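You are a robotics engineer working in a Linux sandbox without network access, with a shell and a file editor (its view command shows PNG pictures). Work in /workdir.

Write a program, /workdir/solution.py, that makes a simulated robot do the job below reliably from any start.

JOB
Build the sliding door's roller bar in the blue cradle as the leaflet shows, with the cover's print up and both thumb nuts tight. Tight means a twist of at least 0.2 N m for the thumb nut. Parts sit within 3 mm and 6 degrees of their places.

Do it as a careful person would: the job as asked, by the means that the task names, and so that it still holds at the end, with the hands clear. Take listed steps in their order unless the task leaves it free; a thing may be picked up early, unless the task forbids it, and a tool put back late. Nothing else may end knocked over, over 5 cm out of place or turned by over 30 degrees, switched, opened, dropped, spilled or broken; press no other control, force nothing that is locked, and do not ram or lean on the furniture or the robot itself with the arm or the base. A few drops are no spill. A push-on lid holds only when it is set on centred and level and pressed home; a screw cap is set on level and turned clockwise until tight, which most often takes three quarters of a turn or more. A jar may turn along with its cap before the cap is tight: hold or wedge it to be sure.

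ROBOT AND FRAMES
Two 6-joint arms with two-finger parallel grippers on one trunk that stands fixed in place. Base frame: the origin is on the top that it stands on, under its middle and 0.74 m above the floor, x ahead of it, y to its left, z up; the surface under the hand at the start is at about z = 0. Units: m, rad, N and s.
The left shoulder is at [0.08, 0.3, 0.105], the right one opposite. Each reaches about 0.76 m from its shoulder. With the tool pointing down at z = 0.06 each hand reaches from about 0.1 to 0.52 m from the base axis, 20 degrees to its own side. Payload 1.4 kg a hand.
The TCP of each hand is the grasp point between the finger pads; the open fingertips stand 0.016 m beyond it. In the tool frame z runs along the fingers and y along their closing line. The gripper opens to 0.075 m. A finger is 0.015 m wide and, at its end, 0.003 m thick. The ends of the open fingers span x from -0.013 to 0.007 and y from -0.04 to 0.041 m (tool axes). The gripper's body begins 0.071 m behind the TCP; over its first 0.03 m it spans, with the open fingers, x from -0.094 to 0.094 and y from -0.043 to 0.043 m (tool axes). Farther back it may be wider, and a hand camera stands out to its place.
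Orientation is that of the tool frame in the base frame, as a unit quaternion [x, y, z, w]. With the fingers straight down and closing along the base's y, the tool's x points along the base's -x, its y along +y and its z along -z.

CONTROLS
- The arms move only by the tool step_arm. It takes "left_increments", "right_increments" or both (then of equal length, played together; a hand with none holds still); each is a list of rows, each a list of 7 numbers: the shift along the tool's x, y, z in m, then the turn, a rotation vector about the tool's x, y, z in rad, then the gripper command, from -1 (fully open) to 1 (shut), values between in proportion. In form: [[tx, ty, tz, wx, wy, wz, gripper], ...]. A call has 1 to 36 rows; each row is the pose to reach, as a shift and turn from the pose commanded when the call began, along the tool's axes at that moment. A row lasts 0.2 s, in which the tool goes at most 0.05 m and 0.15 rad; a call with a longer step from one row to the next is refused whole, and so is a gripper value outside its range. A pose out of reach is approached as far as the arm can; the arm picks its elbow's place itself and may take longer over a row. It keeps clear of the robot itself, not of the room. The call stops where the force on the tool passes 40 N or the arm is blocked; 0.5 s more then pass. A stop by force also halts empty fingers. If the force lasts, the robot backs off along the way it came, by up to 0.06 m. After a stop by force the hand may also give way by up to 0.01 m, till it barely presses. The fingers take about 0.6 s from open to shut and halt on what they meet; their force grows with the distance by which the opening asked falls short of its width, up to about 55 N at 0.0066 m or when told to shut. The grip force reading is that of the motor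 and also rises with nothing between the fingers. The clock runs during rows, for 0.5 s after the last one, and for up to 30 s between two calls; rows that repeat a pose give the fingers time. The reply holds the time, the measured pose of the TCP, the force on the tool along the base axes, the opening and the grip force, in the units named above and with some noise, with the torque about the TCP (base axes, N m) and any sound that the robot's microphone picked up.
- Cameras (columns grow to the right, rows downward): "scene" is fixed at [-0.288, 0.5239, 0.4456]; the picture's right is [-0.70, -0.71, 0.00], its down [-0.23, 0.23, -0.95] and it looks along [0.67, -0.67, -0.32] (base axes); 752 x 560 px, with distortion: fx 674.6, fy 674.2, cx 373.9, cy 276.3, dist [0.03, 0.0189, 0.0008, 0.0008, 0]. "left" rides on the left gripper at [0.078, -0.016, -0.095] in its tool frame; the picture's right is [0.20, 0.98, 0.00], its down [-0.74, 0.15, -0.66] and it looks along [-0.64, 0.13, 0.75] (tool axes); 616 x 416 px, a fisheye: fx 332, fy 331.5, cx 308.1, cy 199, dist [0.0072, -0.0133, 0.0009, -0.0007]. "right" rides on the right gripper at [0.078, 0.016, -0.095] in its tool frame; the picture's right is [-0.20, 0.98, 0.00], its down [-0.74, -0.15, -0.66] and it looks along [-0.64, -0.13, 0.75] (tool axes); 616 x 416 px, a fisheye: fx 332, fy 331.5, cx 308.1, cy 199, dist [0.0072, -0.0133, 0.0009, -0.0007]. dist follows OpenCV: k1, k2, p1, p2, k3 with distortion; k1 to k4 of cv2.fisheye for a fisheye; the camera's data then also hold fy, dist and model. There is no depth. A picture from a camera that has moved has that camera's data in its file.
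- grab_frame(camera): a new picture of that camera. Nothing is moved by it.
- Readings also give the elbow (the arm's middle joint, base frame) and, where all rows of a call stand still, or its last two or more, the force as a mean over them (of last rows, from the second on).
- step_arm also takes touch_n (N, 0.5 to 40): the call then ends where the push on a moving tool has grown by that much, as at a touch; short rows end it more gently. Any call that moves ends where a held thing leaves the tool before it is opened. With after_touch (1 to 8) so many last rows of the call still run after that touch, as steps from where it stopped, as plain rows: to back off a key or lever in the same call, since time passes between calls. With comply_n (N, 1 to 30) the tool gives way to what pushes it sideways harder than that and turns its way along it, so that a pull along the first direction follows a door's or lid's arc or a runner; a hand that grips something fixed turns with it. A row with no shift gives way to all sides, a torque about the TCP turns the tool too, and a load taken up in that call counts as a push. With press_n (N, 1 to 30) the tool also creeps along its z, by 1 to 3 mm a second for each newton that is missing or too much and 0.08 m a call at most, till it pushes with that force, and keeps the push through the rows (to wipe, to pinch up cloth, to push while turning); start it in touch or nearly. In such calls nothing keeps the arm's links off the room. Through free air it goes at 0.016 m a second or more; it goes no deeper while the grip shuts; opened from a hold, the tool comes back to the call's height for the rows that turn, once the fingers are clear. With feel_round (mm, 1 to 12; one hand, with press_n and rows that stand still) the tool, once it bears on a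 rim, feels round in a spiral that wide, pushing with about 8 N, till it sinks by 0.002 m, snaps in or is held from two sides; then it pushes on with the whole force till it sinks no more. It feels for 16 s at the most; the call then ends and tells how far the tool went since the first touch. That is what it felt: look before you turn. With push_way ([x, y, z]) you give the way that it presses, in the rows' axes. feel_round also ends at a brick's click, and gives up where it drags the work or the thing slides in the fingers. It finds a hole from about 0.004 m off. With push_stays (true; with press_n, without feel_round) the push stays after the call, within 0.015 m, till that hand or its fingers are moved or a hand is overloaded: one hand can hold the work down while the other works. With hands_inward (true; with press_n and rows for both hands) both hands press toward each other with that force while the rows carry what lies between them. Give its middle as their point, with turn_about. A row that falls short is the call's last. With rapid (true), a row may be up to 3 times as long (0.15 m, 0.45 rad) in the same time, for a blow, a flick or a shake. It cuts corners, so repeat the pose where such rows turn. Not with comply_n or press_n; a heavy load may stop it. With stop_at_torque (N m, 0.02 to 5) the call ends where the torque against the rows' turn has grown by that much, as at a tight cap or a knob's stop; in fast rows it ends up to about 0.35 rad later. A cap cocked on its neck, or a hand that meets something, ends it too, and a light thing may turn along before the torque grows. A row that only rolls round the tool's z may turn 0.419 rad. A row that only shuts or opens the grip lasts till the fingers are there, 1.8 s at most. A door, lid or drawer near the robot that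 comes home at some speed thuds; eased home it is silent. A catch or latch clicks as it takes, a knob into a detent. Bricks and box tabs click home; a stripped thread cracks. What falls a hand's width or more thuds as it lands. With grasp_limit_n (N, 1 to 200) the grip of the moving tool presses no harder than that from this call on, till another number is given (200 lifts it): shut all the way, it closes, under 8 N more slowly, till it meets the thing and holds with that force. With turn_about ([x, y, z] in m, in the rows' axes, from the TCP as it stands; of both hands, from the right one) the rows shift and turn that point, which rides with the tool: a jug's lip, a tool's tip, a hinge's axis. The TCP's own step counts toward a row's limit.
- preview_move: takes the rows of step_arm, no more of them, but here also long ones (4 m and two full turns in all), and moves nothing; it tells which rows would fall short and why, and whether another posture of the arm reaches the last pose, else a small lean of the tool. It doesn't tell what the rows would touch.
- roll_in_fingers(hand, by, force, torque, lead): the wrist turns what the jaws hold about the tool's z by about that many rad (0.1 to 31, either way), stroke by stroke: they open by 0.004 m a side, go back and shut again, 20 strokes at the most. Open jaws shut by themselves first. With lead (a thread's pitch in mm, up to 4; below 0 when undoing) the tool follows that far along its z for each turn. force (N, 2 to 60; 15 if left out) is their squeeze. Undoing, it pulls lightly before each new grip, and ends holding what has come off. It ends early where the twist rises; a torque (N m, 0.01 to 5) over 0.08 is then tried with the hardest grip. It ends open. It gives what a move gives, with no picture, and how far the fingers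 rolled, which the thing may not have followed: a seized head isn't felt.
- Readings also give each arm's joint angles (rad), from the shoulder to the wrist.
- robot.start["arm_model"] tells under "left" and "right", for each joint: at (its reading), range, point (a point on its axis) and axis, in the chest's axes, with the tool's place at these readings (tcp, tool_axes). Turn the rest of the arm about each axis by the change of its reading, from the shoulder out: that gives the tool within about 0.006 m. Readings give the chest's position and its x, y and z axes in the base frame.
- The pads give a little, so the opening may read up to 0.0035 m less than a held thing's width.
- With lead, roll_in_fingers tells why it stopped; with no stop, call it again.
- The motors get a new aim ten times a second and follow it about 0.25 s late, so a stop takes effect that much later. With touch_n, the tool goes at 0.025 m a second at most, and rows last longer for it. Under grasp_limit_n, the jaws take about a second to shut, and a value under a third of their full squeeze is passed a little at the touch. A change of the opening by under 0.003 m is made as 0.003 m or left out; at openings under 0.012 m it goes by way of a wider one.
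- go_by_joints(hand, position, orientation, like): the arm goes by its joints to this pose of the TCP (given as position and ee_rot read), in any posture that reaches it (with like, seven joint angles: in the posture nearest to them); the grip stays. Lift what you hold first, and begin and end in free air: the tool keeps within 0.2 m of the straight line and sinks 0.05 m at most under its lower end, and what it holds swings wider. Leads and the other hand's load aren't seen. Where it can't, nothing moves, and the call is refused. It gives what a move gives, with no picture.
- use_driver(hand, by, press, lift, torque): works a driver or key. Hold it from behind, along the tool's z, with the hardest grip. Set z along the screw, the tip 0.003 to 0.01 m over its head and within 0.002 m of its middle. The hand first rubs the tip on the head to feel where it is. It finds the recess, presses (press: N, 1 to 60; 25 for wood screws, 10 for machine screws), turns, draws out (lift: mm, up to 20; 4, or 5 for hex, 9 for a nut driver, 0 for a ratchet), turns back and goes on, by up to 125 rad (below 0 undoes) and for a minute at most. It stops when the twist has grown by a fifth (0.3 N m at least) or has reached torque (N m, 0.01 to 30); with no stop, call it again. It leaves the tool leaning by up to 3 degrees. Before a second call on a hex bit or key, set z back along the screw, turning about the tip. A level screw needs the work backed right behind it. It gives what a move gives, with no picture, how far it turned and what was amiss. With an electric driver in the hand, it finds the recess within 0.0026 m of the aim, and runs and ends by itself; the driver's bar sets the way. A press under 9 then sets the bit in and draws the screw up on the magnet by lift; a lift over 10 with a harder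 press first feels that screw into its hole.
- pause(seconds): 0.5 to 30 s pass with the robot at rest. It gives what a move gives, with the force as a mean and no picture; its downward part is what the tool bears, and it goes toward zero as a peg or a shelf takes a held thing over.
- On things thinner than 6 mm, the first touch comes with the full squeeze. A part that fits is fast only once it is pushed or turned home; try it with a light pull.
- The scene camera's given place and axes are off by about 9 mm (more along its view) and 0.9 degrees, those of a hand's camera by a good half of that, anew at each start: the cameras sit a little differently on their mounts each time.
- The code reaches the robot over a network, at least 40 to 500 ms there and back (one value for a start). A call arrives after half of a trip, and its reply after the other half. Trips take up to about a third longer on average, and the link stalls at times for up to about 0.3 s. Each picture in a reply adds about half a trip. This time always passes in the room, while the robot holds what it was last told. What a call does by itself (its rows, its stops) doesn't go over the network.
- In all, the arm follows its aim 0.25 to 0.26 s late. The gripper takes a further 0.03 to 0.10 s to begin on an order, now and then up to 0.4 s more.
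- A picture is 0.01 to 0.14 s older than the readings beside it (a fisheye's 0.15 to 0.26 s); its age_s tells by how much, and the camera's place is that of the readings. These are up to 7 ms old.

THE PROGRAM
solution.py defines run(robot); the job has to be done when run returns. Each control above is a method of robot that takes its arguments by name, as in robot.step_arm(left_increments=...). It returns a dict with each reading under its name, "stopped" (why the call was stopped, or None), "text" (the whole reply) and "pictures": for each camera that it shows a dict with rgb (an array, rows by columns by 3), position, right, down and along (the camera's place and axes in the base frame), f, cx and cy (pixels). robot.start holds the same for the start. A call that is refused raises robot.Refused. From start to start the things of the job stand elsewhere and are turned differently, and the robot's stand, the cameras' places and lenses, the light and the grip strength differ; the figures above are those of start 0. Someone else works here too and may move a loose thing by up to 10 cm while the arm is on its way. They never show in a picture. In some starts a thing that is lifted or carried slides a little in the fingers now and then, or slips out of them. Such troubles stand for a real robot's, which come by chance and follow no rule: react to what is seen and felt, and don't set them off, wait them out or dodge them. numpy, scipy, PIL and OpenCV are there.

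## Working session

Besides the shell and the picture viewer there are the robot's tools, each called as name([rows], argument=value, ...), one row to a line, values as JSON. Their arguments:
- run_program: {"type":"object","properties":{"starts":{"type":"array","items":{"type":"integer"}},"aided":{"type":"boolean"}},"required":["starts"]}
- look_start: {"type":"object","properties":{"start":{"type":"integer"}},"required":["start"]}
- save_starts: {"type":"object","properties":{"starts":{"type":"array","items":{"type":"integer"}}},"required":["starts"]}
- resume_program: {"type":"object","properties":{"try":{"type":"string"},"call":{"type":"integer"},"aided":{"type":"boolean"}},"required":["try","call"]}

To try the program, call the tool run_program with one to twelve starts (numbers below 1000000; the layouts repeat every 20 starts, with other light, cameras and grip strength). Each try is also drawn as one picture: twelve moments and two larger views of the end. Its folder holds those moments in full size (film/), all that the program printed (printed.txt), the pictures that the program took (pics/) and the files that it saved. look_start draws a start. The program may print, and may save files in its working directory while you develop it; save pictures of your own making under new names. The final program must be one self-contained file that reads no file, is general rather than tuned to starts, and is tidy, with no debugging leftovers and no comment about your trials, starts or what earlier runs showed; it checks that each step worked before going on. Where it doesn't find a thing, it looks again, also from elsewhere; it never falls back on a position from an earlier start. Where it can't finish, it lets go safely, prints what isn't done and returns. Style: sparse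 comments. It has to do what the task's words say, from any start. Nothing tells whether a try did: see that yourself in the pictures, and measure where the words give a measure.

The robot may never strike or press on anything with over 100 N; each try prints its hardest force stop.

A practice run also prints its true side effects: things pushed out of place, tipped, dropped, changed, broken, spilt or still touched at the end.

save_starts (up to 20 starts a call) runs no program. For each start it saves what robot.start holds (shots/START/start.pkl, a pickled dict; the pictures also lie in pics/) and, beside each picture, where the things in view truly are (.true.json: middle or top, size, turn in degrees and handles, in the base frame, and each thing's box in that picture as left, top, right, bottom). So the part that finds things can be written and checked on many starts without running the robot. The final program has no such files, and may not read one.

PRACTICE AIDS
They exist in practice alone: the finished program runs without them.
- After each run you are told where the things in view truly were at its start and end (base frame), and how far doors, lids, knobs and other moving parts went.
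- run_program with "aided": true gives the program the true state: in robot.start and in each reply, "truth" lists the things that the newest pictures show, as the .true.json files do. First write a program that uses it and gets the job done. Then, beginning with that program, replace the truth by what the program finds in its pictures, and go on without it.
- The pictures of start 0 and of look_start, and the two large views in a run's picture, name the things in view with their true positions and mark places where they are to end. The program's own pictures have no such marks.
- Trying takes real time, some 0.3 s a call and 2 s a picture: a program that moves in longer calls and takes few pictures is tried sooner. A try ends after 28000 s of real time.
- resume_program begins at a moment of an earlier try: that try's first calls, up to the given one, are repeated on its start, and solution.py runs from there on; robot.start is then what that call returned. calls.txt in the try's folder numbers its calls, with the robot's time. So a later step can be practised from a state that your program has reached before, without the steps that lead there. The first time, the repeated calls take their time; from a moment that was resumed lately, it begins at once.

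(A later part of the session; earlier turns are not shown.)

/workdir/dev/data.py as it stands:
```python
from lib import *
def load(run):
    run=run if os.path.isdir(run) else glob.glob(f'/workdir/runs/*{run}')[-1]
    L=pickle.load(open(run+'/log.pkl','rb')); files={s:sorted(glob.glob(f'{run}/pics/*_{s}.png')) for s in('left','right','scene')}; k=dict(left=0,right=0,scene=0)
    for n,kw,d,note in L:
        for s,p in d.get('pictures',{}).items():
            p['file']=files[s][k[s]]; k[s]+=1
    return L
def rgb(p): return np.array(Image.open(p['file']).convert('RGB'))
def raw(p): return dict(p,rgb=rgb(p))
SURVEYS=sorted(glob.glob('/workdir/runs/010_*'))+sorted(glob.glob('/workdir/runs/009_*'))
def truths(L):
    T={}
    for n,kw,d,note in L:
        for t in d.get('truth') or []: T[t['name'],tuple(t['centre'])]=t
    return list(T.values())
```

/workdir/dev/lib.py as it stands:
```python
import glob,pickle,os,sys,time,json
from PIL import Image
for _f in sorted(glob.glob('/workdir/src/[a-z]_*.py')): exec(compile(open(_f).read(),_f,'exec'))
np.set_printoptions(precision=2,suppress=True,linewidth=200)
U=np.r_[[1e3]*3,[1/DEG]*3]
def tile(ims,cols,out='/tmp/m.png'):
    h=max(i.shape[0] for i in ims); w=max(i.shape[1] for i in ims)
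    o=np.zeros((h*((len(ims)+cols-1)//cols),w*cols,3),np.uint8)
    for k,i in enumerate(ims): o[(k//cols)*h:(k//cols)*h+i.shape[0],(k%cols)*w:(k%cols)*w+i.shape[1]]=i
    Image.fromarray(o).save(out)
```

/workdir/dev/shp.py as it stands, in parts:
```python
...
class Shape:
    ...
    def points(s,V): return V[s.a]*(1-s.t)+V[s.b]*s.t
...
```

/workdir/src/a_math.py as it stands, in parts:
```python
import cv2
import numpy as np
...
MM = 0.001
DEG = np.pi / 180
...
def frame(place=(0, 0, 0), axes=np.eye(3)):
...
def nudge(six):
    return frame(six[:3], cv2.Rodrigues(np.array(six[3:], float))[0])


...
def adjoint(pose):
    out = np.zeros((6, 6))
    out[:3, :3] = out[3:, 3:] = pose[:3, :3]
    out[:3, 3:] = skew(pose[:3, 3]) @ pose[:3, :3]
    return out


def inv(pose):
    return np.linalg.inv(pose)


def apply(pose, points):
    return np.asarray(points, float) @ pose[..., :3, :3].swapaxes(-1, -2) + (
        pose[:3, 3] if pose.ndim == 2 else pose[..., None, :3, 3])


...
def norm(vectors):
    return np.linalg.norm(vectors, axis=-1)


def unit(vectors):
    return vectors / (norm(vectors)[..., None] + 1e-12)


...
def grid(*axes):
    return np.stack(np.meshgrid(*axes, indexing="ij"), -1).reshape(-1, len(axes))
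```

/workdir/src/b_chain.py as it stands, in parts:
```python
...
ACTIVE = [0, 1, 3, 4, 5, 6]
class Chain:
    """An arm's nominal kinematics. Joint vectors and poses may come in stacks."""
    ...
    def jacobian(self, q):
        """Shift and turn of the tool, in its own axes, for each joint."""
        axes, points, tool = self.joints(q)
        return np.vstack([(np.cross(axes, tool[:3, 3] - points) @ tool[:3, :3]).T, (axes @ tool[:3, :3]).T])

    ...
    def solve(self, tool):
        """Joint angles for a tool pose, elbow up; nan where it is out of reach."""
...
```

```bash
cd /workdir/dev && python3 - <<'E'
import pickle
V,O,d=pickle.load(open('ba.pkl','rb'))
for k in d: print(k,{a:round(float(b),1) for a,b in d[k].items()})
E
python3 - <<'E'
import json,glob
S={}
for f in glob.glob('/workdir/shots/*/pics/*.true.json'):
    d=json.load(open(f)); d=d if isinstance(d,list) else d.get('things',d)
    for t in d: S.setdefault(t['name'],set()).add((tuple(t['size']),tuple(t['foot_top_z']) if 'axle' not in t['name'] else 0))
for k in S: print(k,list(S[k])[:3])
E
```

```text
cradle {'L': 169.9, 'W': 39.8, 'H': 7.4, 'sx': 75.0, 'sw': 6.8, 'sy': 30.9, 'sz': 23.2, 'li': 23.7, 'lz0': 23.6, 'lm': 26.0, 'lz': 27.3, 'e0': 140.4, 'e1': 163.0, 'ew': 11.8, 'ei': 155.5, 'em': 158.0, 'lx': 50.2, 'ly0': -38.6, 'ly1': -25.1}
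axle plate {'L': 155.0, 'W': 22.6, 'H': 3.4, 'a1': 45.1, 'a2': 105.2, 'ay': -10.1, 'ar': 3.8, 'az': 24.6, 'ac': 1.1, 'at': 2.8, 'sx': 75.1, 'sy': 12.0, 'sr': 2.8, 'sz': 35.6, 'tx': 142.2, 'tt': 1.9, 'tw': 7.9, 'tz': 14.5, 'mw': 7.9, 'my': -0.1}
cover plate {'L': 155.0, 'W': 23.2, 'H': 3.9, 'a1': 45.0, 'a2': 104.9, 'ay': -10.0, 'ar': 4.4, 'sx': 75.0, 'sy': 12.0, 'sr': 3.4}
flanged bush {'R': 10.6, 'h': 0.6, 'r': 7.1, 'H': 14.3, 'i': 4.3}
grooved wheel {'R': 18.0, 'h': -0.3, 'H': 11.2, 'i': 7.5}
spacer sleeve {'R': 6.9, 'H': 14.9, 'i': 3.3}
thumb nut {'R': 13.2, 'H': 13.5, 'i': 3.1}
end buffer {'x': 22.1, 'y': 38.0, 'H': 14.6, 'c': 2.6, 'sx': 2.5, 'sy': 8.4, 'so': -0.0}
track guide {'x': 31.9, 'y': 25.8, 'by': -0.0, 'H': 14.7, 'c': 1.9, 'nx': 10.9, 'ny': -30.8, 'z0': 5.5, 'z1': 9.2, 'sx': 8.3, 'sy': 2.4}
axle plate [((0.31, 0.046, 0.036), 0)]
flanged bush [((0.019, 0.019, 0.015), (0.0, 0.015)), ((0.019, 0.019, 0.015), (0.0, 0.016))]
grooved wheel [((0.035, 0.035, 0.012), (0.0, 0.012))]
spacer sleeve [((0.013, 0.013, 0.016), (0.0, 0.016))]
end buffer [((0.022, 0.038, 0.015), (0.0, 0.015))]
cover plate [((0.31, 0.046, 0.004), (0.014, 0.018))]
thumb nut [((0.026, 0.026, 0.014), (0.0, 0.014))]
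track guide [((0.032, 0.044, 0.015), (0.0, 0.015))]
plate rest [((0.192, 0.068, 0.014), (0.0, 0.014))]
```

```bash
cd /workdir && cat > src/c_shapes.py <<'E'


# ---------------------------------------------------------------- shapes (sizes in mm)

TABLE, BRASS, ORANGE, RED, BLACK, GREY, BLUE, OTHER, HIDDEN = range(9)


def box(x, y, z):
    return grid(x, y, z) * MM


def ring(radius, z, at=(0, 0), sides=24):
    angle = np.arange(sides) * 2 * np.pi / sides
    radius *= (1 + 1 / np.cos(np.pi / sides)) / 2
    return np.c_[at[0] + radius * np.cos(angle), at[1] + radius * np.sin(angle), np.full(sides, z)] * MM


def drum(radius, low, high):
    return np.vstack([ring(radius, low), ring(radius, high)])


def pin(radius, top, at):
    return np.vstack([ring(r, z, at, 12) for r, z in ((radius, 4), (radius, top - 1.2), (radius - 1, top))])


def block(x, y, z, corner):
    return np.vstack([box((corner - x, x - corner), (-y, y), z), box((-x, x), (corner - y, y - corner), z)])


def oblong(x, y, z):
    return box(x, y, [z])[[0, 1, 3, 2]]


class Shape:
    """Convex solids and flat marks, with points strung along the edges and spread over the top."""

    def __init__(self, colour, solids, marks=(), step=3, turns=1):
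        self.colour, self.turns = colour, turns
        edges, planes = [], []
        for k, corners in enumerate(solids):
            hull = ConvexHull(corners)
            faces = hull.equations
            planes.append(faces[np.unique(faces.round(5) + 0.0, axis=0, return_index=True)[1]])
            for i, m in grid(range(len(faces)), range(3)):
                one, two = faces[i, :3], faces[hull.neighbors[i, m], :3]
                if hull.neighbors[i, m] > i and one @ two < 0.99999:
                    edges.append((*corners[np.delete(hull.simplices[i], m)], one, two, one @ two < 0.8, k))
        for mark in marks:
            edges += [(a, b, Z, Z, True, -1) for a, b in zip(mark, np.roll(mark, 1, 0))]
        rows = []
        for a, b, *rest in edges:
            count = max(1, round(norm(b - a) / (step * MM)))
            rows += [(a + (b - a) * (i + 0.5) / count, unit(b - a), *rest) for i in range(count)]
        self.points, self.along, self.one, self.two, self.sharp, self.solid = map(np.array, zip(*rows))
        self.solids, self.planes = solids, np.vstack(planes)
        self.cuts = np.cumsum([0] + [len(p) for p in planes[:-1]])
        low, high = np.vstack(solids).min(0), np.vstack(solids).max(0)
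        self.middle, self.size = (low + high) / 2, high - low
        self.radius = norm(self.size) / 2
        top = grid(*[np.arange(a + MM / 2, b, 1.5 * MM) for a, b in zip(low[:2], high[:2])], [-0.1])
        top[:, 2] = 10 - 10.1 * self.entry(10 * Z, top)
        self.top = top[np.isfinite(top[:, 2])]
        face = self.top[np.random.default_rng(0).permutation(len(self.top))[:160]]
        for mark in marks:
            outline = (mark[:, :2] / MM).astype(np.float32)
            face = face[[cv2.pointPolygonTest(outline, tuple(p[:2] / MM), True) < -0.5 for p in face]]
        self.face = face

    def entry(self, eye, points, grow=0.0):
        """Share of the way from the eye to each point at which a solid is entered; inf for a miss."""
        gap = grow - self.planes[:, :3] @ eye - self.planes[:, 3]
        rate = (points - eye) @ self.planes[:, :3].T + 1e-15
        way = gap / rate
        into = np.maximum.reduceat(np.where(rate < 0, way, 0), self.cuts, 1)
        out = np.minimum.reduceat(np.where(rate < 0, np.inf, way), self.cuts, 1)
        return np.where(into < out, into, np.inf).min(1)

    def edges(self, eye):
        """Edge points that the eye sees, and which of them lie on the outline."""
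        sight = unit(eye - self.points)
        one, two = (sight * self.one).sum(1), (sight * self.two).sum(1)
        rim = (one > 0) != (two > 0)
        index = np.nonzero(rim | (self.sharp & (one > 0.15) & (two > 0.15)))[0]
        entry = self.entry(eye, self.points[index], -0.15 * MM)
        return index[entry >= 1], (rim[index] & np.isinf(entry))[entry >= 1]


AXLES = [(x, -10) for x in (-105, -45, 45, 105)]
STUDS = [(-75, 12), (75, 12)]
TONGUES = [(-142, 0), (142, 0)]
SADDLE = 24
FINGER_CUTS = [(16, -5.1, 6.3, 2.9), (2.7, -16.9, 7.2, 4.7), (-9.3, -25, 6.8, 6.8), (-23.3, -35, 7.4, 11.5),
               (-39.3, -46.7, 7.3, 18.4), (-55.3, -67.5, 6.3, 25.5), (-68, -75, 6.3, 26)]


def cradle_solids():
    solids = [box((-170, 170), (-40, 40), (0, 8))]
    for s in (-1, 1):
        across, lengthwise = (s * 68, s * 82), (-12, 12)
        solids += [box(across, (-31, 31), (8, SADDLE)), box((s * 140.4, s * 163), lengthwise, (8, SADDLE))]
        solids.append(np.vstack([box((s * 155.6, s * 163), lengthwise, [SADDLE]),
                                 box((s * 158, s * 163), lengthwise, [28])]))
        solids += [np.vstack([box(across, (u * 23.6, u * 31), [SADDLE]), box(across, (u * 26, u * 31), [28])])
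                   for u in (-1, 1)]
    return solids


def finger(side):
    cuts = [box((a, b), (0.2 * side, thick * side), [z]) for z, a, b, thick in FINGER_CUTS]
    return Shape(BLACK, [np.vstack(pair) for pair in zip(cuts, cuts[1:])], step=2)


SHEET = box((-155, 155), (-23, 23), (0, 4))
SHAPES = {
    "cradle": Shape(BLUE, cradle_solids(), [oblong((-50, 50), (-38.6, -25.1), 8.2)], 6),
    "plate": Shape(GREY, [SHEET, box((-8, 8), (-2, 2), (4, 15))]
                   + [box((x - 2, x + 2), (-8, 8), (4, 15)) for x, _ in TONGUES]
                   + [pin(4, 25, at) for at in AXLES] + [pin(3, 36, at) for at in STUDS], step=5),
    "cover": Shape(GREY, [SHEET], [ring(4.4, 4, at, 12) for at in AXLES] + [ring(3.4, 4, at, 12) for at in STUDS], 5),
    "bush": Shape(BRASS, [drum(9.5, 0, 2), drum(7, 2, 15)], [ring(4.4, 15, sides=16)], turns=0),
    "wheel": Shape(ORANGE, [drum(17.5, 0, 2), drum(14, 2, 10), drum(17.5, 10, 12)], [ring(7.4, 12)], turns=0),
    "spacer": Shape(BLACK, [drum(6.5, 0, 16)], [ring(3.4, 16, sides=16)], turns=0),
    "nut": Shape(BRASS, [drum(13, 0, 14)], [ring(3.2, 14, sides=16)], turns=0),
    "buffer": Shape(GREY, [block(11, 19, (0, 15), 2.5)], [oblong((-2.4, 2.4), (-8.4, 8.4), 15)], turns=2),
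    "guide": Shape(RED, [block(16, 13, (0, 15), 2), box((-11, 11), (-31, -13), (5.5, 9.5))],
                   [oblong((-8.4, 8.4), (-2.4, 2.4), 15)]),
}
LONG = ("cradle", "plate", "cover")
SMALL = [kind for kind in SHAPES if kind not in LONG]
FINGERS = {side: finger(side) for side in (-1, 1)}
PALM = Shape(BLACK, [box((-75, 8), (-50, 50), (-110, -57))], step=8)
E
cat > src/d_view.py <<'E'


# ---------------------------------------------------------------- pictures

class Blob:
    """A patch of one colour that is wholly in sight."""

    def __init__(self, colour, hull, bare):
        moments = cv2.moments(hull)
        self.colour, self.hull, self.bare, self.area = colour, hull.astype(np.float32), bare, moments["m00"]
        self.middle = np.array([moments["m10"], moments["m01"]]) / self.area


class View:
    """A hand camera's picture with the arm's state. Poses given to it are in the camera's frame."""

    def __init__(self, picture, arm):
        self.rgb, self.arm, self.pose = picture["rgb"], arm, None
        self.q, self.slack, self.width = arm.q, arm.q - arm.aim, arm.width
        self.focal = np.array([picture["f"], picture["fy"]])
        self.centre = np.array([picture["cx"], picture["cy"]])
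        self.bend = np.r_[np.array(picture["dist"])[::-1], 1]
        self.corner = np.array(self.rgb.shape[1::-1]) - 1

    def project(self, points):
        out = np.hypot(points[..., 0], points[..., 1]) + 1e-12
        angle = np.arctan2(out, points[..., 2])
        scale = angle * np.polyval(self.bend, np.minimum(angle, 1.4) ** 2) / out
        return points[..., :2] * scale[..., None] * self.focal + self.centre

    def slope(self, pose, points):
        """Pixels of the points, and how they follow a nudge of their pose."""
        seen = apply(pose, points)
        pixels = self.project(seen)
        shift = np.stack([(self.project(seen + 1e-6 * axis) - pixels) / 1e-6 for axis in pose[:3, :3].T], -1)
        return pixels, np.concatenate([shift, np.cross(points[:, None], shift)], -1)

    def ground(self, pixels, z):
        """Where pixels' rays meet a level plane in the base frame; far off if they don't."""
        off = (pixels - self.centre) / self.focal
        angle = out = norm(off) + 1e-12
        for _ in range(4):
            angle = out / np.polyval(self.bend, angle ** 2)
        rays = np.concatenate([off * (np.sin(angle) / out)[..., None], np.cos(angle)[..., None]], -1)
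        rays = rays @ self.pose[:3, :3].T
        return self.pose[:3, 3] + rays * ((z - self.pose[2, 3]) / np.minimum(rays[..., 2], -0.01))[..., None]

    def colour_at(self, points):
        pixels = self.project(points)
        column, row = np.moveaxis(np.clip(pixels + 0.5, 0, self.corner).astype(int), -1, 0)
        return self.colours[row, column]

    def silhouette(self, shape, pose):
        mask = np.zeros(self.rgb.shape[:2], np.uint8)
        for k, corners in enumerate(shape.solids):
            seen = apply(pose, np.vstack([corners, shape.points[shape.solid == k]]))
            seen = seen[seen[:, 2] > 0.005]
            if len(seen) > 2:
                loop = seen[cv2.convexHull((seen[:, :2] / seen[:, 2:]).astype(np.float32), returnPoints=False)[:, 0]]
                loop = np.linspace(loop, np.roll(loop, -1, 0), 5, axis=1).reshape(-1, 3)
                cv2.fillPoly(mask, [(self.project(loop) * 8).astype(np.int32)], 1, shift=3)
        return mask

    def gripper(self):
        eye = inv(self.arm.mount())
        return [(shape, eye @ frame(Y * side * self.width / 2)) for side, shape in FINGERS.items()] + [(PALM, eye)]

    def classify(self):
        """Sorts the pixels by colour, taking the table's colour as the reference."""
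        log = np.log(cv2.GaussianBlur(self.rgb.astype(np.float32), (0, 0), 0.8) + 8)
        tone = np.dstack([log[..., 1], log[..., 0] - log[..., 1], log[..., 2] - log[..., 1]])
        hidden = cv2.dilate(sum(self.silhouette(*part) for part in self.gripper()), np.ones((5, 5))) > 0
        pixels = grid(np.arange(4, self.corner[0], 8), np.arange(4, self.corner[1], 8))
        pixels = pixels[norm(self.ground(pixels, 0)[:, :2] - [0.3, 0]) < 0.45]
        tones = tone[pixels[:, 1], pixels[:, 0]]
        for spread in (2, 1):
            near = tones[(abs(tones - self.arm.table) < np.array([0.4, 0.05, 0.07]) * spread).all(1)]
            if len(near) > 150:
                self.arm.table = np.median(near, 0)
        light, red, blue = np.moveaxis(tone - self.arm.table.astype(np.float32), -1, 0)
        hue, strength = np.degrees(np.arctan2(-blue, red)), np.hypot(red, blue)
        self.colours = np.select(
            [hidden, (strength > 0.42) & (hue > 62) & (hue < 100), (strength > 0.3) & (hue > 22) & (hue < 59),
             (strength > 0.4) & (abs(hue) < 22), (red < -0.3) & (blue > 0.2), (light < -0.8) & (strength < 0.42),
             (blue - red > 0.115) & (strength < 0.4), strength < 0.13],
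            [HIDDEN, BRASS, ORANGE, RED, BLUE, BLACK, GREY, TABLE], OTHER).astype(np.uint8)
        self.colours[:2] = self.colours[-2:] = self.colours[:, :2] = self.colours[:, -2:] = HIDDEN
        # Shadows change brightness only, so brightness counts less in finding edges.
        shade = unit(np.exp([self.arm.table[1], 0, self.arm.table[2]]))
        self.mix = (np.eye(3) - 0.7 * np.outer(shade, shade)).astype(np.float32)

    def patches(self, colour):
        mask = cv2.morphologyEx((self.colours == colour).astype(np.uint8), cv2.MORPH_OPEN, np.ones((2, 2)))
        mask = cv2.morphologyEx(np.roll(mask, (-1, -1), (0, 1)), cv2.MORPH_CLOSE, np.ones((3, 3)))
        return cv2.findContours(mask, cv2.RETR_EXTERNAL, cv2.CHAIN_APPROX_NONE)[0]

    def blobs(self):
        found = []
        for colour in (BRASS, ORANGE, RED, BLACK, GREY):
            for contour in self.patches(colour):
                hull = cv2.convexHull(contour)
                if not 30 < cv2.contourArea(hull) < min(20000, 1.5 * cv2.contourArea(contour)):
                    continue
                edge = contour[:, 0]
                column, row = np.clip(edge + 3 * unit(edge - edge.mean(0)) + 0.5, 0, self.corner).astype(int).T
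                around = self.colours[row, column]
                if (around == HIDDEN).mean() < 0.03:
                    found.append(Blob(colour, hull, (around == TABLE).mean()))
        return found

    def find_edges(self, image, pixels, normals, reach):
        """How far along each normal the best edge lies, and its contrast."""
        steps = np.arange(-np.ceil(reach) - 2.5, np.ceil(reach) + 2.6, 0.5)
        profile = 0
        for aside in (-1.5, -0.5, 0.5, 1.5):
            line = pixels[:, None] + normals[:, None] * steps[:, None] + (normals[:, ::-1] * [aside, -aside])[:, None]
            profile += cv2.remap(image, line.astype(np.float32), None, cv2.INTER_LINEAR, None, cv2.BORDER_REPLICATE)
        rise = 2 * (profile[:, 3:-1] - profile[:, 1:-3]) + profile[:, 4:] - profile[:, :-4]
        rise, steps = norm(rise @ self.mix) / 16, steps[3:-3]
        before, here, after = rise[:, :-2], rise[:, 1:-1], rise[:, 2:]
        merit = ((here >= before) & (here > after)) * np.sqrt(here) * np.exp(-0.5 * (steps / reach) ** 2)
        best = np.arange(len(pixels)), merit.argmax(1)
        fine = 0.25 * (before - after)[best] / np.minimum((before - 2 * here + after)[best], -1e-6)
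        return steps[best[1]] + np.clip(fine, -0.5, 0.5), here[best] * (merit[best] > 0)
E
cat > dev/t3.py <<'E'
from data import *
class FA:
    def __init__(s,st,side):
        s.side=side; s.table=np.array([5.05,.05,-.18]); p=st['pictures'][side]; s.width=.075; s.q=s.aim=np.zeros(6)
        s.m=inv(frame(st[side+'_position'],Rotation.from_quat(st[side+'_ee_rot']).as_matrix()))@cam(p)
    def mount(s): return s.m
def cam(p): return frame(p['position'],np.array([p['right'],p['down'],p['along']]).T)
PAL=np.array([[200,190,160],[200,170,0],[255,120,0],[255,0,0],[0,0,0],[255,255,255],[0,60,255],[120,255,120],[90,90,90]],np.uint8)
if __name__=='__main__':
  ims=[]
  for run,s,k in[('start29','left',8),('start30','left',9),('start27','right',6),('start26','right',7),('start23','right',8),('start35','left',10)]:
    L=load(run); p=[d['pictures'][s] for n,kw,d,note in L if s in d.get('pictures',{})][k]
    v=View(raw(p),FA(L[0][2],s)); v.pose=cam(p); t=time.time(); v.classify(); B=v.blobs(); print(time.time()-t,v.arm.table)
    im=PAL[v.colours]
    for b in B:
        if b.bare>.5: cv2.polylines(im,[b.hull.astype(np.int32)],True,(255,0,255))
    ims+=[im[::-1,::-1]]
  tile(ims,3)
E
cd dev && time python3 t3.py
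```

```text
0.011478424072265625 [ 4.93  0.05 -0.18]
0.009167194366455078 [ 5.1   0.03 -0.17]
0.009764432907104492 [ 5.07  0.06 -0.2 ]
0.009976625442504883 [ 5.03  0.08 -0.25]
0.00995945930480957 [ 5.08  0.03 -0.21]
0.009628772735595703 [ 5.03  0.05 -0.2 ]
real	0m0.608s
user	0m0.806s
sys	0m0.056s
```

View /tmp/m.png

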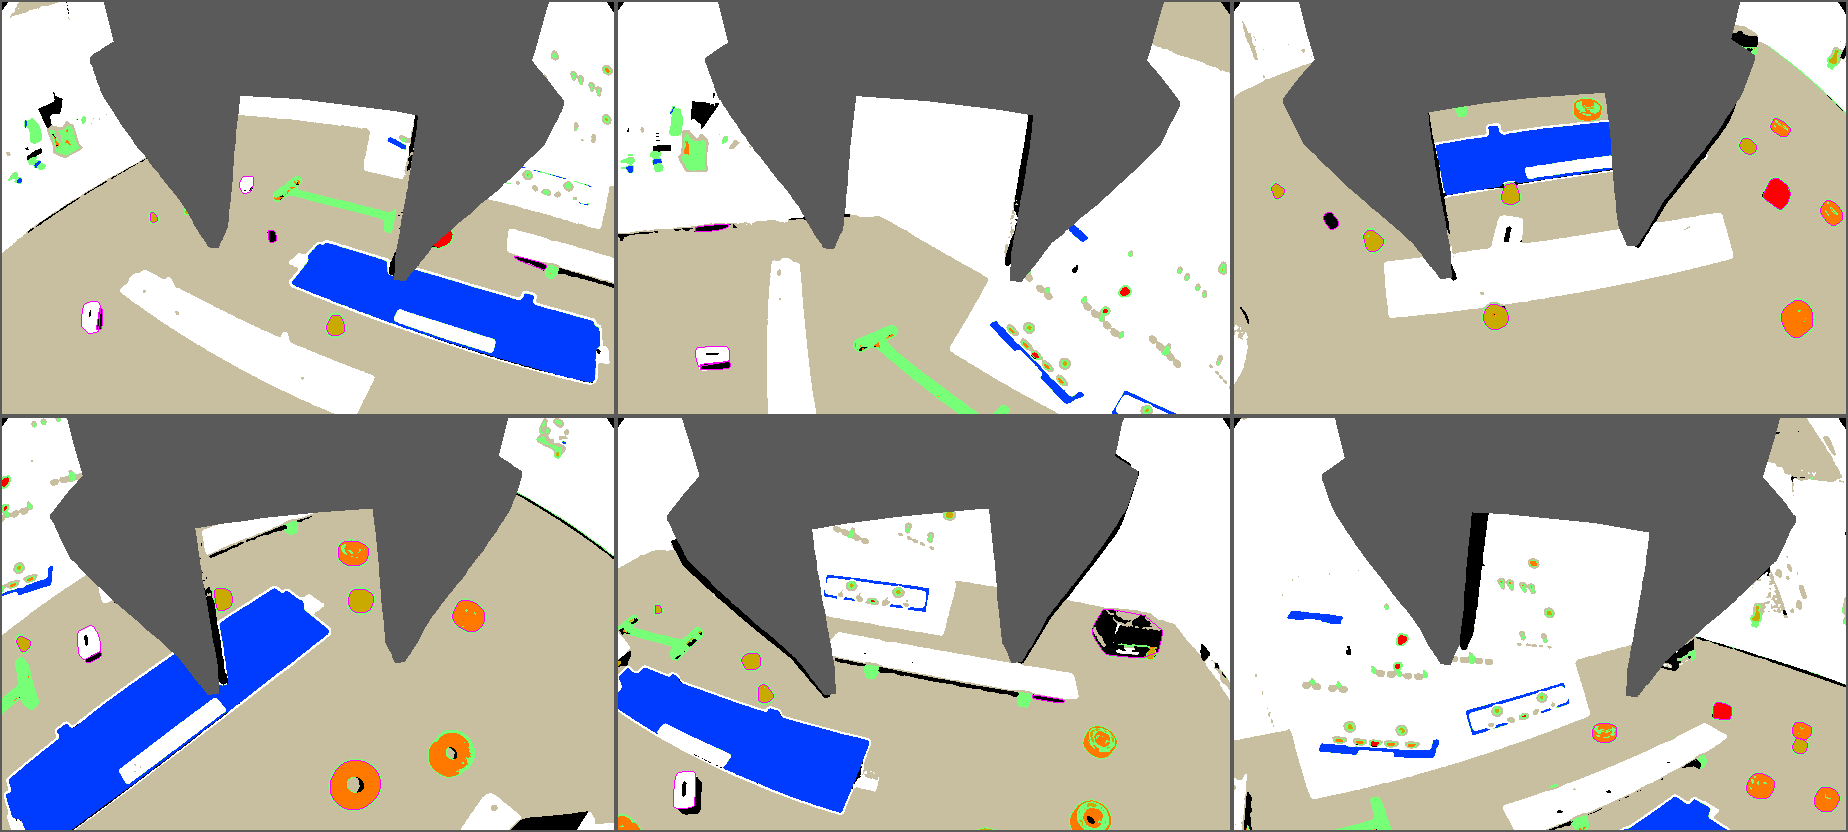

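```bash
cd /workdir && cat > src/e_arm.py <<'E'


# ---------------------------------------------------------------- arms

# An arm's errors: its stand, joint zeros, give under friction, sag under weight, play, camera mount.
STAND, ZERO, GIVE, SAG, PLAY, MOUNT = (slice(k, k + 6) for k in range(0, 36, 6))
ERROR_MEAN = np.r_[np.zeros(12), 0.45, 0.03, 0.01, 0.17, 0.26, 0.45, 0, 0, 0, 0.012, 0.012, 0, np.zeros(12)]
ERROR_SPREAD = np.r_[[0.005] * 3, [0.008] * 3, [0.04] * 6, [0.2] * 6, 0, 0.001, 0.001, 0.006, 0.006, 0,
                     [0.0012] * 3, [0.0025] * 3, 0.003, 0.003, 0.006, [0.006] * 3]
FRICTION = np.array([0.007, 0.018, 0.014, 0.012, 0.010, 0.011])
OPEN = 0.075


class Arm:
    """Readings, commanded posture and estimated errors of one arm."""

    def __init__(self, start, side):
        self.side, self.inward = side, -1 if side == "left" else 1
        self.chain = Chain(start["arm_model"][side], np.array(start["chest position"]))
        self.errors, self.at = ERROR_MEAN.copy(), None
        self.table = np.array([5.05, 0.05, -0.18])
        self.grip, self.held = -1.0, None
        self.read(start)
        self.aim = self.q
        picture = start["pictures"][side]
        axes = Rotation.from_matrix(np.array([picture[key] for key in ("right", "down", "along")]).T).as_matrix()
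        self.camera = inv(self.chain.tool(self.q)) @ frame(picture["position"], axes)

    def read(self, reply):
        q = np.array(reply[self.side + "_joint angles"])[ACTIVE]
        tool, slope = self.chain.tool(q), self.chain.jacobian(q)[:3]
        miss = (reply[self.side + "_position"] - tool[:3, 3]) @ tool[:3, :3]
        self.q = q + slope.T @ np.linalg.solve(slope @ slope.T + 0.01 * np.eye(3), miss)
        self.width = reply[self.side + "_grip_width"]
        self.force = np.array(reply[self.side + "_wrist_force"])

    def mount(self):
        return self.camera @ nudge(self.errors[MOUNT])

    def stand(self):
        return frame(self.chain.foot) @ nudge(self.errors[STAND]) @ frame(-self.chain.foot)

    def bending(self, q, slack=0.0):
        e = self.errors
        return e[ZERO] + e[GIVE] * slack + e[SAG] * self.chain.weight(q) + e[PLAY]

    def hand_at(self, q, slack=0.0):
        """Where the tool truly is at these joint readings."""
        return self.stand() @ self.chain.tool(q + self.bending(q, slack))

    def hand(self):
        return self.hand_at(self.q, self.q - self.aim)

    def posture(self, hand):
        """Joint readings at which the tool truly has this pose."""
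        q = self.chain.solve(inv(self.stand()) @ hand)
        return q - self.bending(q - self.errors[ZERO])

    def slope(self, q, slack):
        """How the true tool pose follows the errors."""
        joints = self.chain.jacobian(q + self.bending(q, slack))
        stand = adjoint(inv(self.hand_at(q, slack)) @ frame(self.chain.foot))
        return np.hstack([stand, joints, joints * slack, joints * self.chain.weight(q), joints, np.zeros((6, 6))])
E
cat > src/f_world.py <<'E'


# ---------------------------------------------------------------- what is known

UPRIGHT = np.array([0, 0, 0.1 * MM, 0.002, 0.002, 0])
KINDS_OF = {colour: [kind for kind in SMALL if SHAPES[kind].colour == colour]
            for colour in (BRASS, ORANGE, RED, BLACK, GREY)}


class Thing:
    """Its pose is in the base frame or, while an arm holds it, in that arm's tool frame."""

    def __init__(self, kind, pose, shape=None, holder=None):
        self.kind, self.pose, self.shape, self.holder = kind, pose, shape or SHAPES[kind], holder
        self.at, self.fitted, self.seen_in, self.sightings = None, False, None, 0

    def middle(self):
        return apply(self.pose, self.shape.middle)


class Estimate:
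    """One Kalman filter over both arms' errors and the poses of all things."""

    def __init__(self, arms):
        self.arms, self.things = arms, []
        self.cov = np.diag(np.tile(ERROR_SPREAD, 2) ** 2)
        for k, arm in enumerate(arms):
            arm.at = np.arange(36) + 36 * k

    def all(self, *kinds):
        return [thing for thing in self.things if thing.kind in kinds]

    def add(self, thing, spread):
        thing.at = len(self.cov) + np.arange(6)
        self.things.append(thing)
        self.cov = np.pad(self.cov, (0, 6))
        self.loosen(thing, spread)
        return thing

    def forget(self, thing):
        self.cov = np.delete(np.delete(self.cov, thing.at, 0), thing.at, 1)
        self.things.remove(thing)
        for k, other in enumerate(self.things):
            other.at = 72 + 6 * k + np.arange(6)

    def loosen(self, thing, spread):
        self.cov[thing.at, thing.at] += np.asarray(spread) ** 2

    def shift(self, change):
        for arm in self.arms:
            arm.errors = arm.errors + change[arm.at]
        for thing in self.things:
            thing.pose = thing.pose @ nudge(change[thing.at])

    def update(self, measure, rounds):
        """Iterated update; measure(round) yields (slope, information, gradient) for each piece of evidence."""
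        total = np.zeros(len(self.cov))
        for setting in rounds:
            information, gradient = np.zeros_like(self.cov), np.zeros_like(total)
            for slope, weight, pull in measure(setting):
                used = np.nonzero(slope.any(0))[0]
                information[np.ix_(used, used)] += slope[:, used].T @ weight @ slope[:, used]
                gradient += slope.T @ pull
            system = np.eye(len(total)) + self.cov @ information
            step = -np.linalg.solve(system, self.cov @ gradient + total)
            self.shift(step)
            total += step
        self.cov = np.linalg.solve(system, self.cov)
        self.cov = (self.cov + self.cov.T) / 2

    def travelled(self, arm, turn):
        """The joints' play is less and less the same as the arm moves on."""
        keep, at = 0.95 * np.exp(-norm(turn) / 0.5), arm.at[PLAY]
        arm.errors[PLAY] *= keep
        self.cov[at] *= keep
        self.cov[:, at] *= keep
        self.cov[at, at] += (1 - keep ** 2) * ERROR_SPREAD[PLAY] ** 2

    def sights(self, view, things):
        """Each thing's pose in the camera's frame, and how that follows the state."""
        arm, mount = view.arm, view.arm.mount()
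        view.pose = arm.hand_at(view.q, view.slack) @ mount
        moving = adjoint(inv(mount)) @ arm.slope(view.q, view.slack)
        for thing in things:
            pose = inv(mount if thing.holder else view.pose) @ thing.pose
            slope, back = np.zeros((6, len(self.cov))), -adjoint(inv(pose))
            if not thing.holder:
                slope[:, arm.at] = back @ moving
            slope[:, arm.at[MOUNT]] = back
            if thing.at is not None:
                slope[:, thing.at] = np.eye(6)
            yield pose, slope

    def spots(self, view, things):
        """The things' middles in the picture, and how those follow the state."""
        pixels, slopes = np.zeros((len(things), 2)), np.zeros((len(things), 2, len(self.cov)))
        for k, (pose, slope) in enumerate(self.sights(view, things)):
            pixel, local = view.slope(pose, things[k].shape.middle[None])
            pixels[k], slopes[k] = pixel[0], local[0] @ slope
        return pixels, slopes

    def pair(self, view, blobs):
        """The largest set of (thing, blob) pairs that agree with one camera pose."""
        things = [t for t in self.all(*SMALL) if not t.holder]
        pixels, slopes = self.spots(view, things)
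        options = np.array([(i, j) for i, t in enumerate(things) for j, b in enumerate(blobs)
                            if b.colour == t.shape.colour and norm(b.middle - pixels[i]) < 120]).reshape(-1, 2)
        if not len(options):
            return []
        slopes = slopes[options[:, 0]].reshape(2 * len(options), -1)
        noise = np.repeat([1.0 + 0.06 * blobs[j].area ** 0.5 for j in options[:, 1]], 2)
        start = np.array([blobs[j].middle - pixels[i] for i, j in options]), slopes @ self.cov @ slopes.T
        rows = np.arange(len(noise)).reshape(-1, 2)
        best = 0, []
        for first in range(len(options)):
            miss, spread = start[0], start[1] + np.diag(noise ** 2)
            free, chosen, score = np.ones(len(options), bool), [], 0
            while free.any():
                own = inv(spread[rows[:, :, None], rows[:, None]] + 1e-6 * np.eye(2))
                cost = np.where(free, np.einsum("ni,nij,nj->n", miss, own, miss), np.inf)
                k = cost.argmin() if chosen else first
                if cost[k] > 13:
                    break
                gain = spread[:, rows[k]] @ own[k]
                miss, spread = miss - (gain @ miss[k]).reshape(-1, 2), spread - gain @ spread[rows[k]]
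                free &= (options != options[k]).all(1)
                chosen.append(k)
                score += 16 - cost[k]
            best = max(best, (score, chosen))
        return [(things[i], blobs[j]) for i, j in options[best[1]]]

    def centre_on(self, view, pairs):
        def measure(_):
            for (_, blob), pixel, slope in zip(pairs, *self.spots(view, [thing for thing, _ in pairs])):
                weight = (1.0 + 0.06 * blob.area ** 0.5) ** -2
                yield slope, weight * np.eye(2), weight * (pixel - blob.middle)

        self.update(measure, range(2))
        list(self.sights(view, []))

    def blockers(self, view):
        things = [t for t in self.things if t.holder in (None, view.arm)]
        return view.gripper() + [(t.shape, pose) for t, (pose, _) in zip(things, self.sights(view, things))]

    @staticmethod
    def in_sight(view, shape, pose, points, blockers):
        """Which of a shape's points are in the picture and not behind something else."""
        seen = apply(pose, points)
        pixels = view.project(seen)
        clear = (pixels > 4).all(1) & (pixels < view.corner - 4).all(1)
        for other, place in blockers:
            middle = apply(place, other.middle)
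            near = clear & (norm(np.cross(unit(seen), middle)) < other.radius + 2 * MM)
            if near.any() and not (other is shape and np.allclose(place, pose, atol=1e-4)):
                back = inv(place)
                targets = apply(back, seen[near])
                within = other.entry(back[:3, 3], targets, 0.7 * MM)
                clear[near] = (within > 1 - 1.5 * MM / norm(seen[near]))
        return clear

    def visible_edges(self, view, shape, pose, blockers):
        index, outline = shape.edges(inv(pose)[:3, 3])
        clear = self.in_sight(view, shape, pose, shape.points[index], blockers)
        clear &= norm(np.cross(unit(apply(pose, shape.points[index])), shape.along[index] @ pose[:3, :3].T)) > 0.3
        return index[clear], outline[clear]

    @staticmethod
    def match(view, image, shape, pose, index, reach):
        """For edge points: the miss in pixels, its slope, the contrast, and the sign of an outward miss."""
        pixels, slope = view.slope(pose, shape.points[index])
        normals = unit((slope[..., :3] @ shape.along[index][..., None])[..., 0])[:, ::-1] * [1, -1]
        miss, contrast = view.find_edges(image, pixels, normals, reach)
        slope = (normals[..., None] * slope).sum(1)
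        return -miss, slope, contrast, normals, np.sign((slope[:, :3] * (shape.one + shape.two)[index]).sum(1))

    def trace(self, view, things, reaches):
        """Fits the things' edges to the picture. Gives for each the share of its outline that was found."""
        image, edges, found = view.rgb.astype(np.float32), {}, {}

        def measure(reach):
            if reach in (reaches[0], reaches[-2]):
                blockers = self.blockers(view)
                for thing, (pose, _) in zip(things, self.sights(view, things)):
                    edges[thing] = self.visible_edges(view, thing.shape, pose, blockers)
            for thing, (pose, chain) in zip(things, self.sights(view, things)):
                index, outline = edges[thing]
                if reach > 2 or thing.kind == "finger":
                    index, outline = index[outline], outline[outline]
                if outline.sum() < 8:
                    continue
                miss, slope, contrast, normals, outward = self.match(view, image, thing.shape, pose, index, reach)
                found[thing] = ((abs(miss) < 1) & (contrast > 2))[outline].mean()
                weight = np.clip((contrast - 1.5) / 5, 0, 1) / (1 + (miss / (0.3 * reach)) ** 2) ** 2 / 0.5 ** 2
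                if reach <= 2 and found[thing] < 0.4:
                    continue
                # All edges of a thing share a small shift and a swelling.
                slope = np.c_[slope, normals, outward * outline]
                full = slope.T @ (np.c_[slope, miss] * weight[:, None])
                full[6:, 6:9] += np.diag(np.array([0.2, 0.2, 0.3]) ** -2)
                full = full[:6] - full[:6, 6:9] @ np.linalg.solve(full[6:, 6:9], full[6:])
                yield chain, full[:, :6], full[:, 9]

        self.update(measure, reaches)
        list(self.sights(view, []))
        return found

    def fit_mount(self, views):
        """Finds the camera's place on the hand from the fingers, which stay dark in all pictures."""
        view = copy.copy(views[0])
        lightest = np.max([v.rgb.mean(2) for v in views], 0)
        dark = np.percentile(lightest[view.colours == HIDDEN], 60)
        view.rgb = np.dstack([3 * np.clip(lightest, dark + 10, dark + 70)] * 3)
        fingers = [Thing("finger", frame(Y * side * view.width / 2), shape, view.arm) for side, shape in FINGERS.items()]
        return self.trace(view, fingers, [30, 24, 18, 12, 8, 5, 3, 2, 1.5])
E
sed -i 's/^import cv2$/import copy\n\nimport cv2/' src/a_math.py
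cat > dev/t4.py <<'E'
from data import *
def views_of(L,arms):
    V=[]
    for n,kw,d,note in L[1:]:
        if n=='step_arm':
            for a in arms: a.read(d)
            if d['stopped']: break
        if n=='grab_frame':
            a=[a for a in arms if a.side==kw['camera']][0]; a.aim=note[a.side]; v=View(raw(d['pictures'][a.side]),a); v.pose=a.hand()@a.mount(); v.heading=a.aim[0]*a.chain.axes[0,2]*a.inward/DEG; V.append(v)
    return V
def overlay(W,v,things=None,scale=1):
    im=cv2.resize(np.ascontiguousarray(v.rgb),None,fx=scale,fy=scale,interpolation=cv2.INTER_CUBIC); pose=v.pose
    B=v.gripper()+[(t.shape,inv(v.arm.mount() if t.holder else pose)@t.pose) for t in W.things if t.holder in(None,v.arm)]
    for sh,T in B:
        i,o=W.visible_edges(v,sh,T,B)
        for (u,w),oo in zip(v.project(apply(T,sh.points[i])),o):
            if oo or sh not in(PALM,*FINGERS.values()): cv2.circle(im,(int(((u+.5)*scale-.5)*16),int(((w+.5)*scale-.5)*16)),6*scale,(0,255,0) if oo else (255,0,255),-1,cv2.LINE_AA,4)
    return im[::-1,::-1]
if __name__=='__main__':
  ims=[]
  for run in SURVEYS:
    L=load(run); arms=[Arm(L[0][2],s) for s in('left','right')]; W=Estimate(arms); V=[v for v in views_of(L,arms) if v.heading>0]
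    for v in V: v.classify()
    for a in arms:
        t=time.time(); f=W.fit_mount([v for v in V if v.arm is a]); print(run[-7:],a.side[0],np.array(list(f.values())),a.errors[MOUNT]*U,np.sqrt(np.diag(W.cov))[a.at[MOUNT]]*U,round(time.time()-t,2))
E
cd dev && python3 t4.py
```

```text
start22 l [0.59 0.73] [-3.72  0.46  8.62  0.43 -0.06  0.24] [0.66 0.18 0.21 0.11 0.27 0.13] 0.06
start22 r [0.9 0.7] [-0.86  0.29  0.82 -0.18 -0.1   0.04] [0.49 0.19 0.17 0.1  0.2  0.09] 0.06
start23 l [0.47 0.46] [ 1.53 -2.04  5.05  0.06 -0.07  0.07] [0.61 0.23 0.14 0.13 0.24 0.14] 0.06
start23 r [0.88 0.7 ] [ 0.89  2.08  5.01  0.18 -0.18  0.16] [0.49 0.17 0.16 0.1  0.2  0.09] 0.06
start25 l [0.85 0.87] [ 2.59 -2.14 -4.47 -0.02  0.18 -0.37] [0.52 0.21 0.14 0.11 0.2  0.09] 0.06
start25 r [0.44 0.63] [-2.3  -4.39 -5.61  0.07 -0.23 -0.16] [0.74 0.27 0.22 0.15 0.26 0.17] 0.06
start26 l [0.19 0.06] [0. 0. 0. 0. 0. 0.] [3.   3.   6.   0.34 0.34 0.34] 0.06
start26 r [0.41 0.54] [ 2.45 -2.13 -4.8   0.18  0.08  0.05] [0.73 0.26 0.25 0.13 0.27 0.16] 0.06
start27 l [0.72 0.8 ] [ 1.94 -2.63 -0.72 -0.38  0.04 -0.27] [0.66 0.19 0.18 0.11 0.25 0.12] 0.06
start27 r [0.8  0.65] [ 2.58  2.95 -3.05 -0.04  0.16  0.28] [0.71 0.23 0.34 0.13 0.27 0.13] 0.06
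start28 l [0.69 0.88] [ 1.61 -1.08  1.8   0.19  0.15  0.1 ] [0.5  0.18 0.17 0.1  0.2  0.09] 0.06
start28 r [0.82 0.02] [-4.17  3.48 -0.85 -0.15 -0.12  0.02] [0.83 0.68 1.02 0.27 0.29 0.15] 0.06
start29 l [0.66 0.88] [-2.36 -1.05 -6.26 -0.53 -0.09 -0.3 ] [0.66 0.25 0.21 0.13 0.25 0.12] 0.04
start29 r [0.9  0.68] [ 3.61  2.7   2.83 -0.2   0.13  0.26] [0.52 0.17 0.17 0.1  0.21 0.09] 0.06
start30 l [0.52 0.13] [-2.02 -4.6  -6.09 -0.16  0.05  0.08] [0.93 0.59 1.02 0.26 0.3  0.23] 0.06
start30 r [0.69 0.7 ] [-0.19 -4.83 -3.79  0.07 -0.12 -0.06] [0.59 0.26 0.2  0.14 0.22 0.12] 0.06
start33 l [0.26 0.09] [0. 0. 0. 0. 0. 0.] [3.   3.   6.   0.34 0.34 0.34] 0.06
start33 r [0.03 0.16] [0. 0. 0. 0. 0. 0.] [3.   3.   6.   0.34 0.34 0.34] 0.05
start35 l [0.69 0.31] [ 4.23 -2.79  2.95  0.52 -0.1  -0.24] [0.74 0.52 0.44 0.22 0.3  0.2 ] 0.06
start35 r [0.88 0.66] [ 3.29  2.91 -1.88  0.44  0.36 -0.05] [0.58 0.21 0.19 0.11 0.23 0.1 ] 0.06
start37 l [0.49 0.38] [ 3.23 -1.9  -2.58  0.02  0.14 -0.09] [0.88 0.62 0.57 0.26 0.31 0.27] 0.06
start37 r [0.27 0.78] [ 2.04 -1.19 -7.2   0.02  0.13  0.42] [0.8  0.56 0.51 0.24 0.3  0.19] 0.06
start39 l [0.7  0.88] [ 2.25  1.73  6.48 -0.27  0.06 -0.33] [0.58 0.17 0.17 0.1  0.24 0.11] 0.06
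start39 r [0.53 0.6 ] [-0.43 -0.06  7.14  0.25  0.16  0.29] [0.69 0.21 0.2  0.12 0.28 0.14] 0.06
_start0 l [0.35 0.68] [-7.97 -2.36  4.79 -0.02 -0.33 -0.77] [0.94 0.67 1.55 0.25 0.31 0.2 ] 0.06
_start0 r [0.88 0.77] [-3.53 -1.73 -0.28 -0.05 -0.32  0.08] [0.5  0.17 0.16 0.09 0.2  0.09] 0.06
_start1 l [0.7  0.89] [ 0.92  1.24 -5.54 -0.07  0.03 -0.31] [0.56 0.2  0.16 0.1  0.21 0.1 ] 0.06
_start1 r [0.79 0.67] [-2.04 -0.06  3.84  0.18 -0.09 -0.03] [0.68 0.21 0.2  0.12 0.27 0.14] 0.06
start12 l [0.66 0.88] [-2.3  -0.64  0.18  0.08 -0.05  0.09] [0.52 0.18 0.18 0.1  0.21 0.09] 0.06
start12 r [0.88 0.7 ] [-4.73  4.26  1.97 -0.35  0.31  0.18] [0.59 0.21 0.18 0.11 0.24 0.11] 0.06
_start4 l [0.68 0.85] [-1.56  0.46 -6.35 -0.03  0.04  0.02] [0.68 0.22 0.33 0.12 0.25 0.13] 0.06
_start4 r [0.14 0.32] [0. 0. 0. 0. 0. 0.] [3.   3.   6.   0.34 0.34 0.34] 0.06
```

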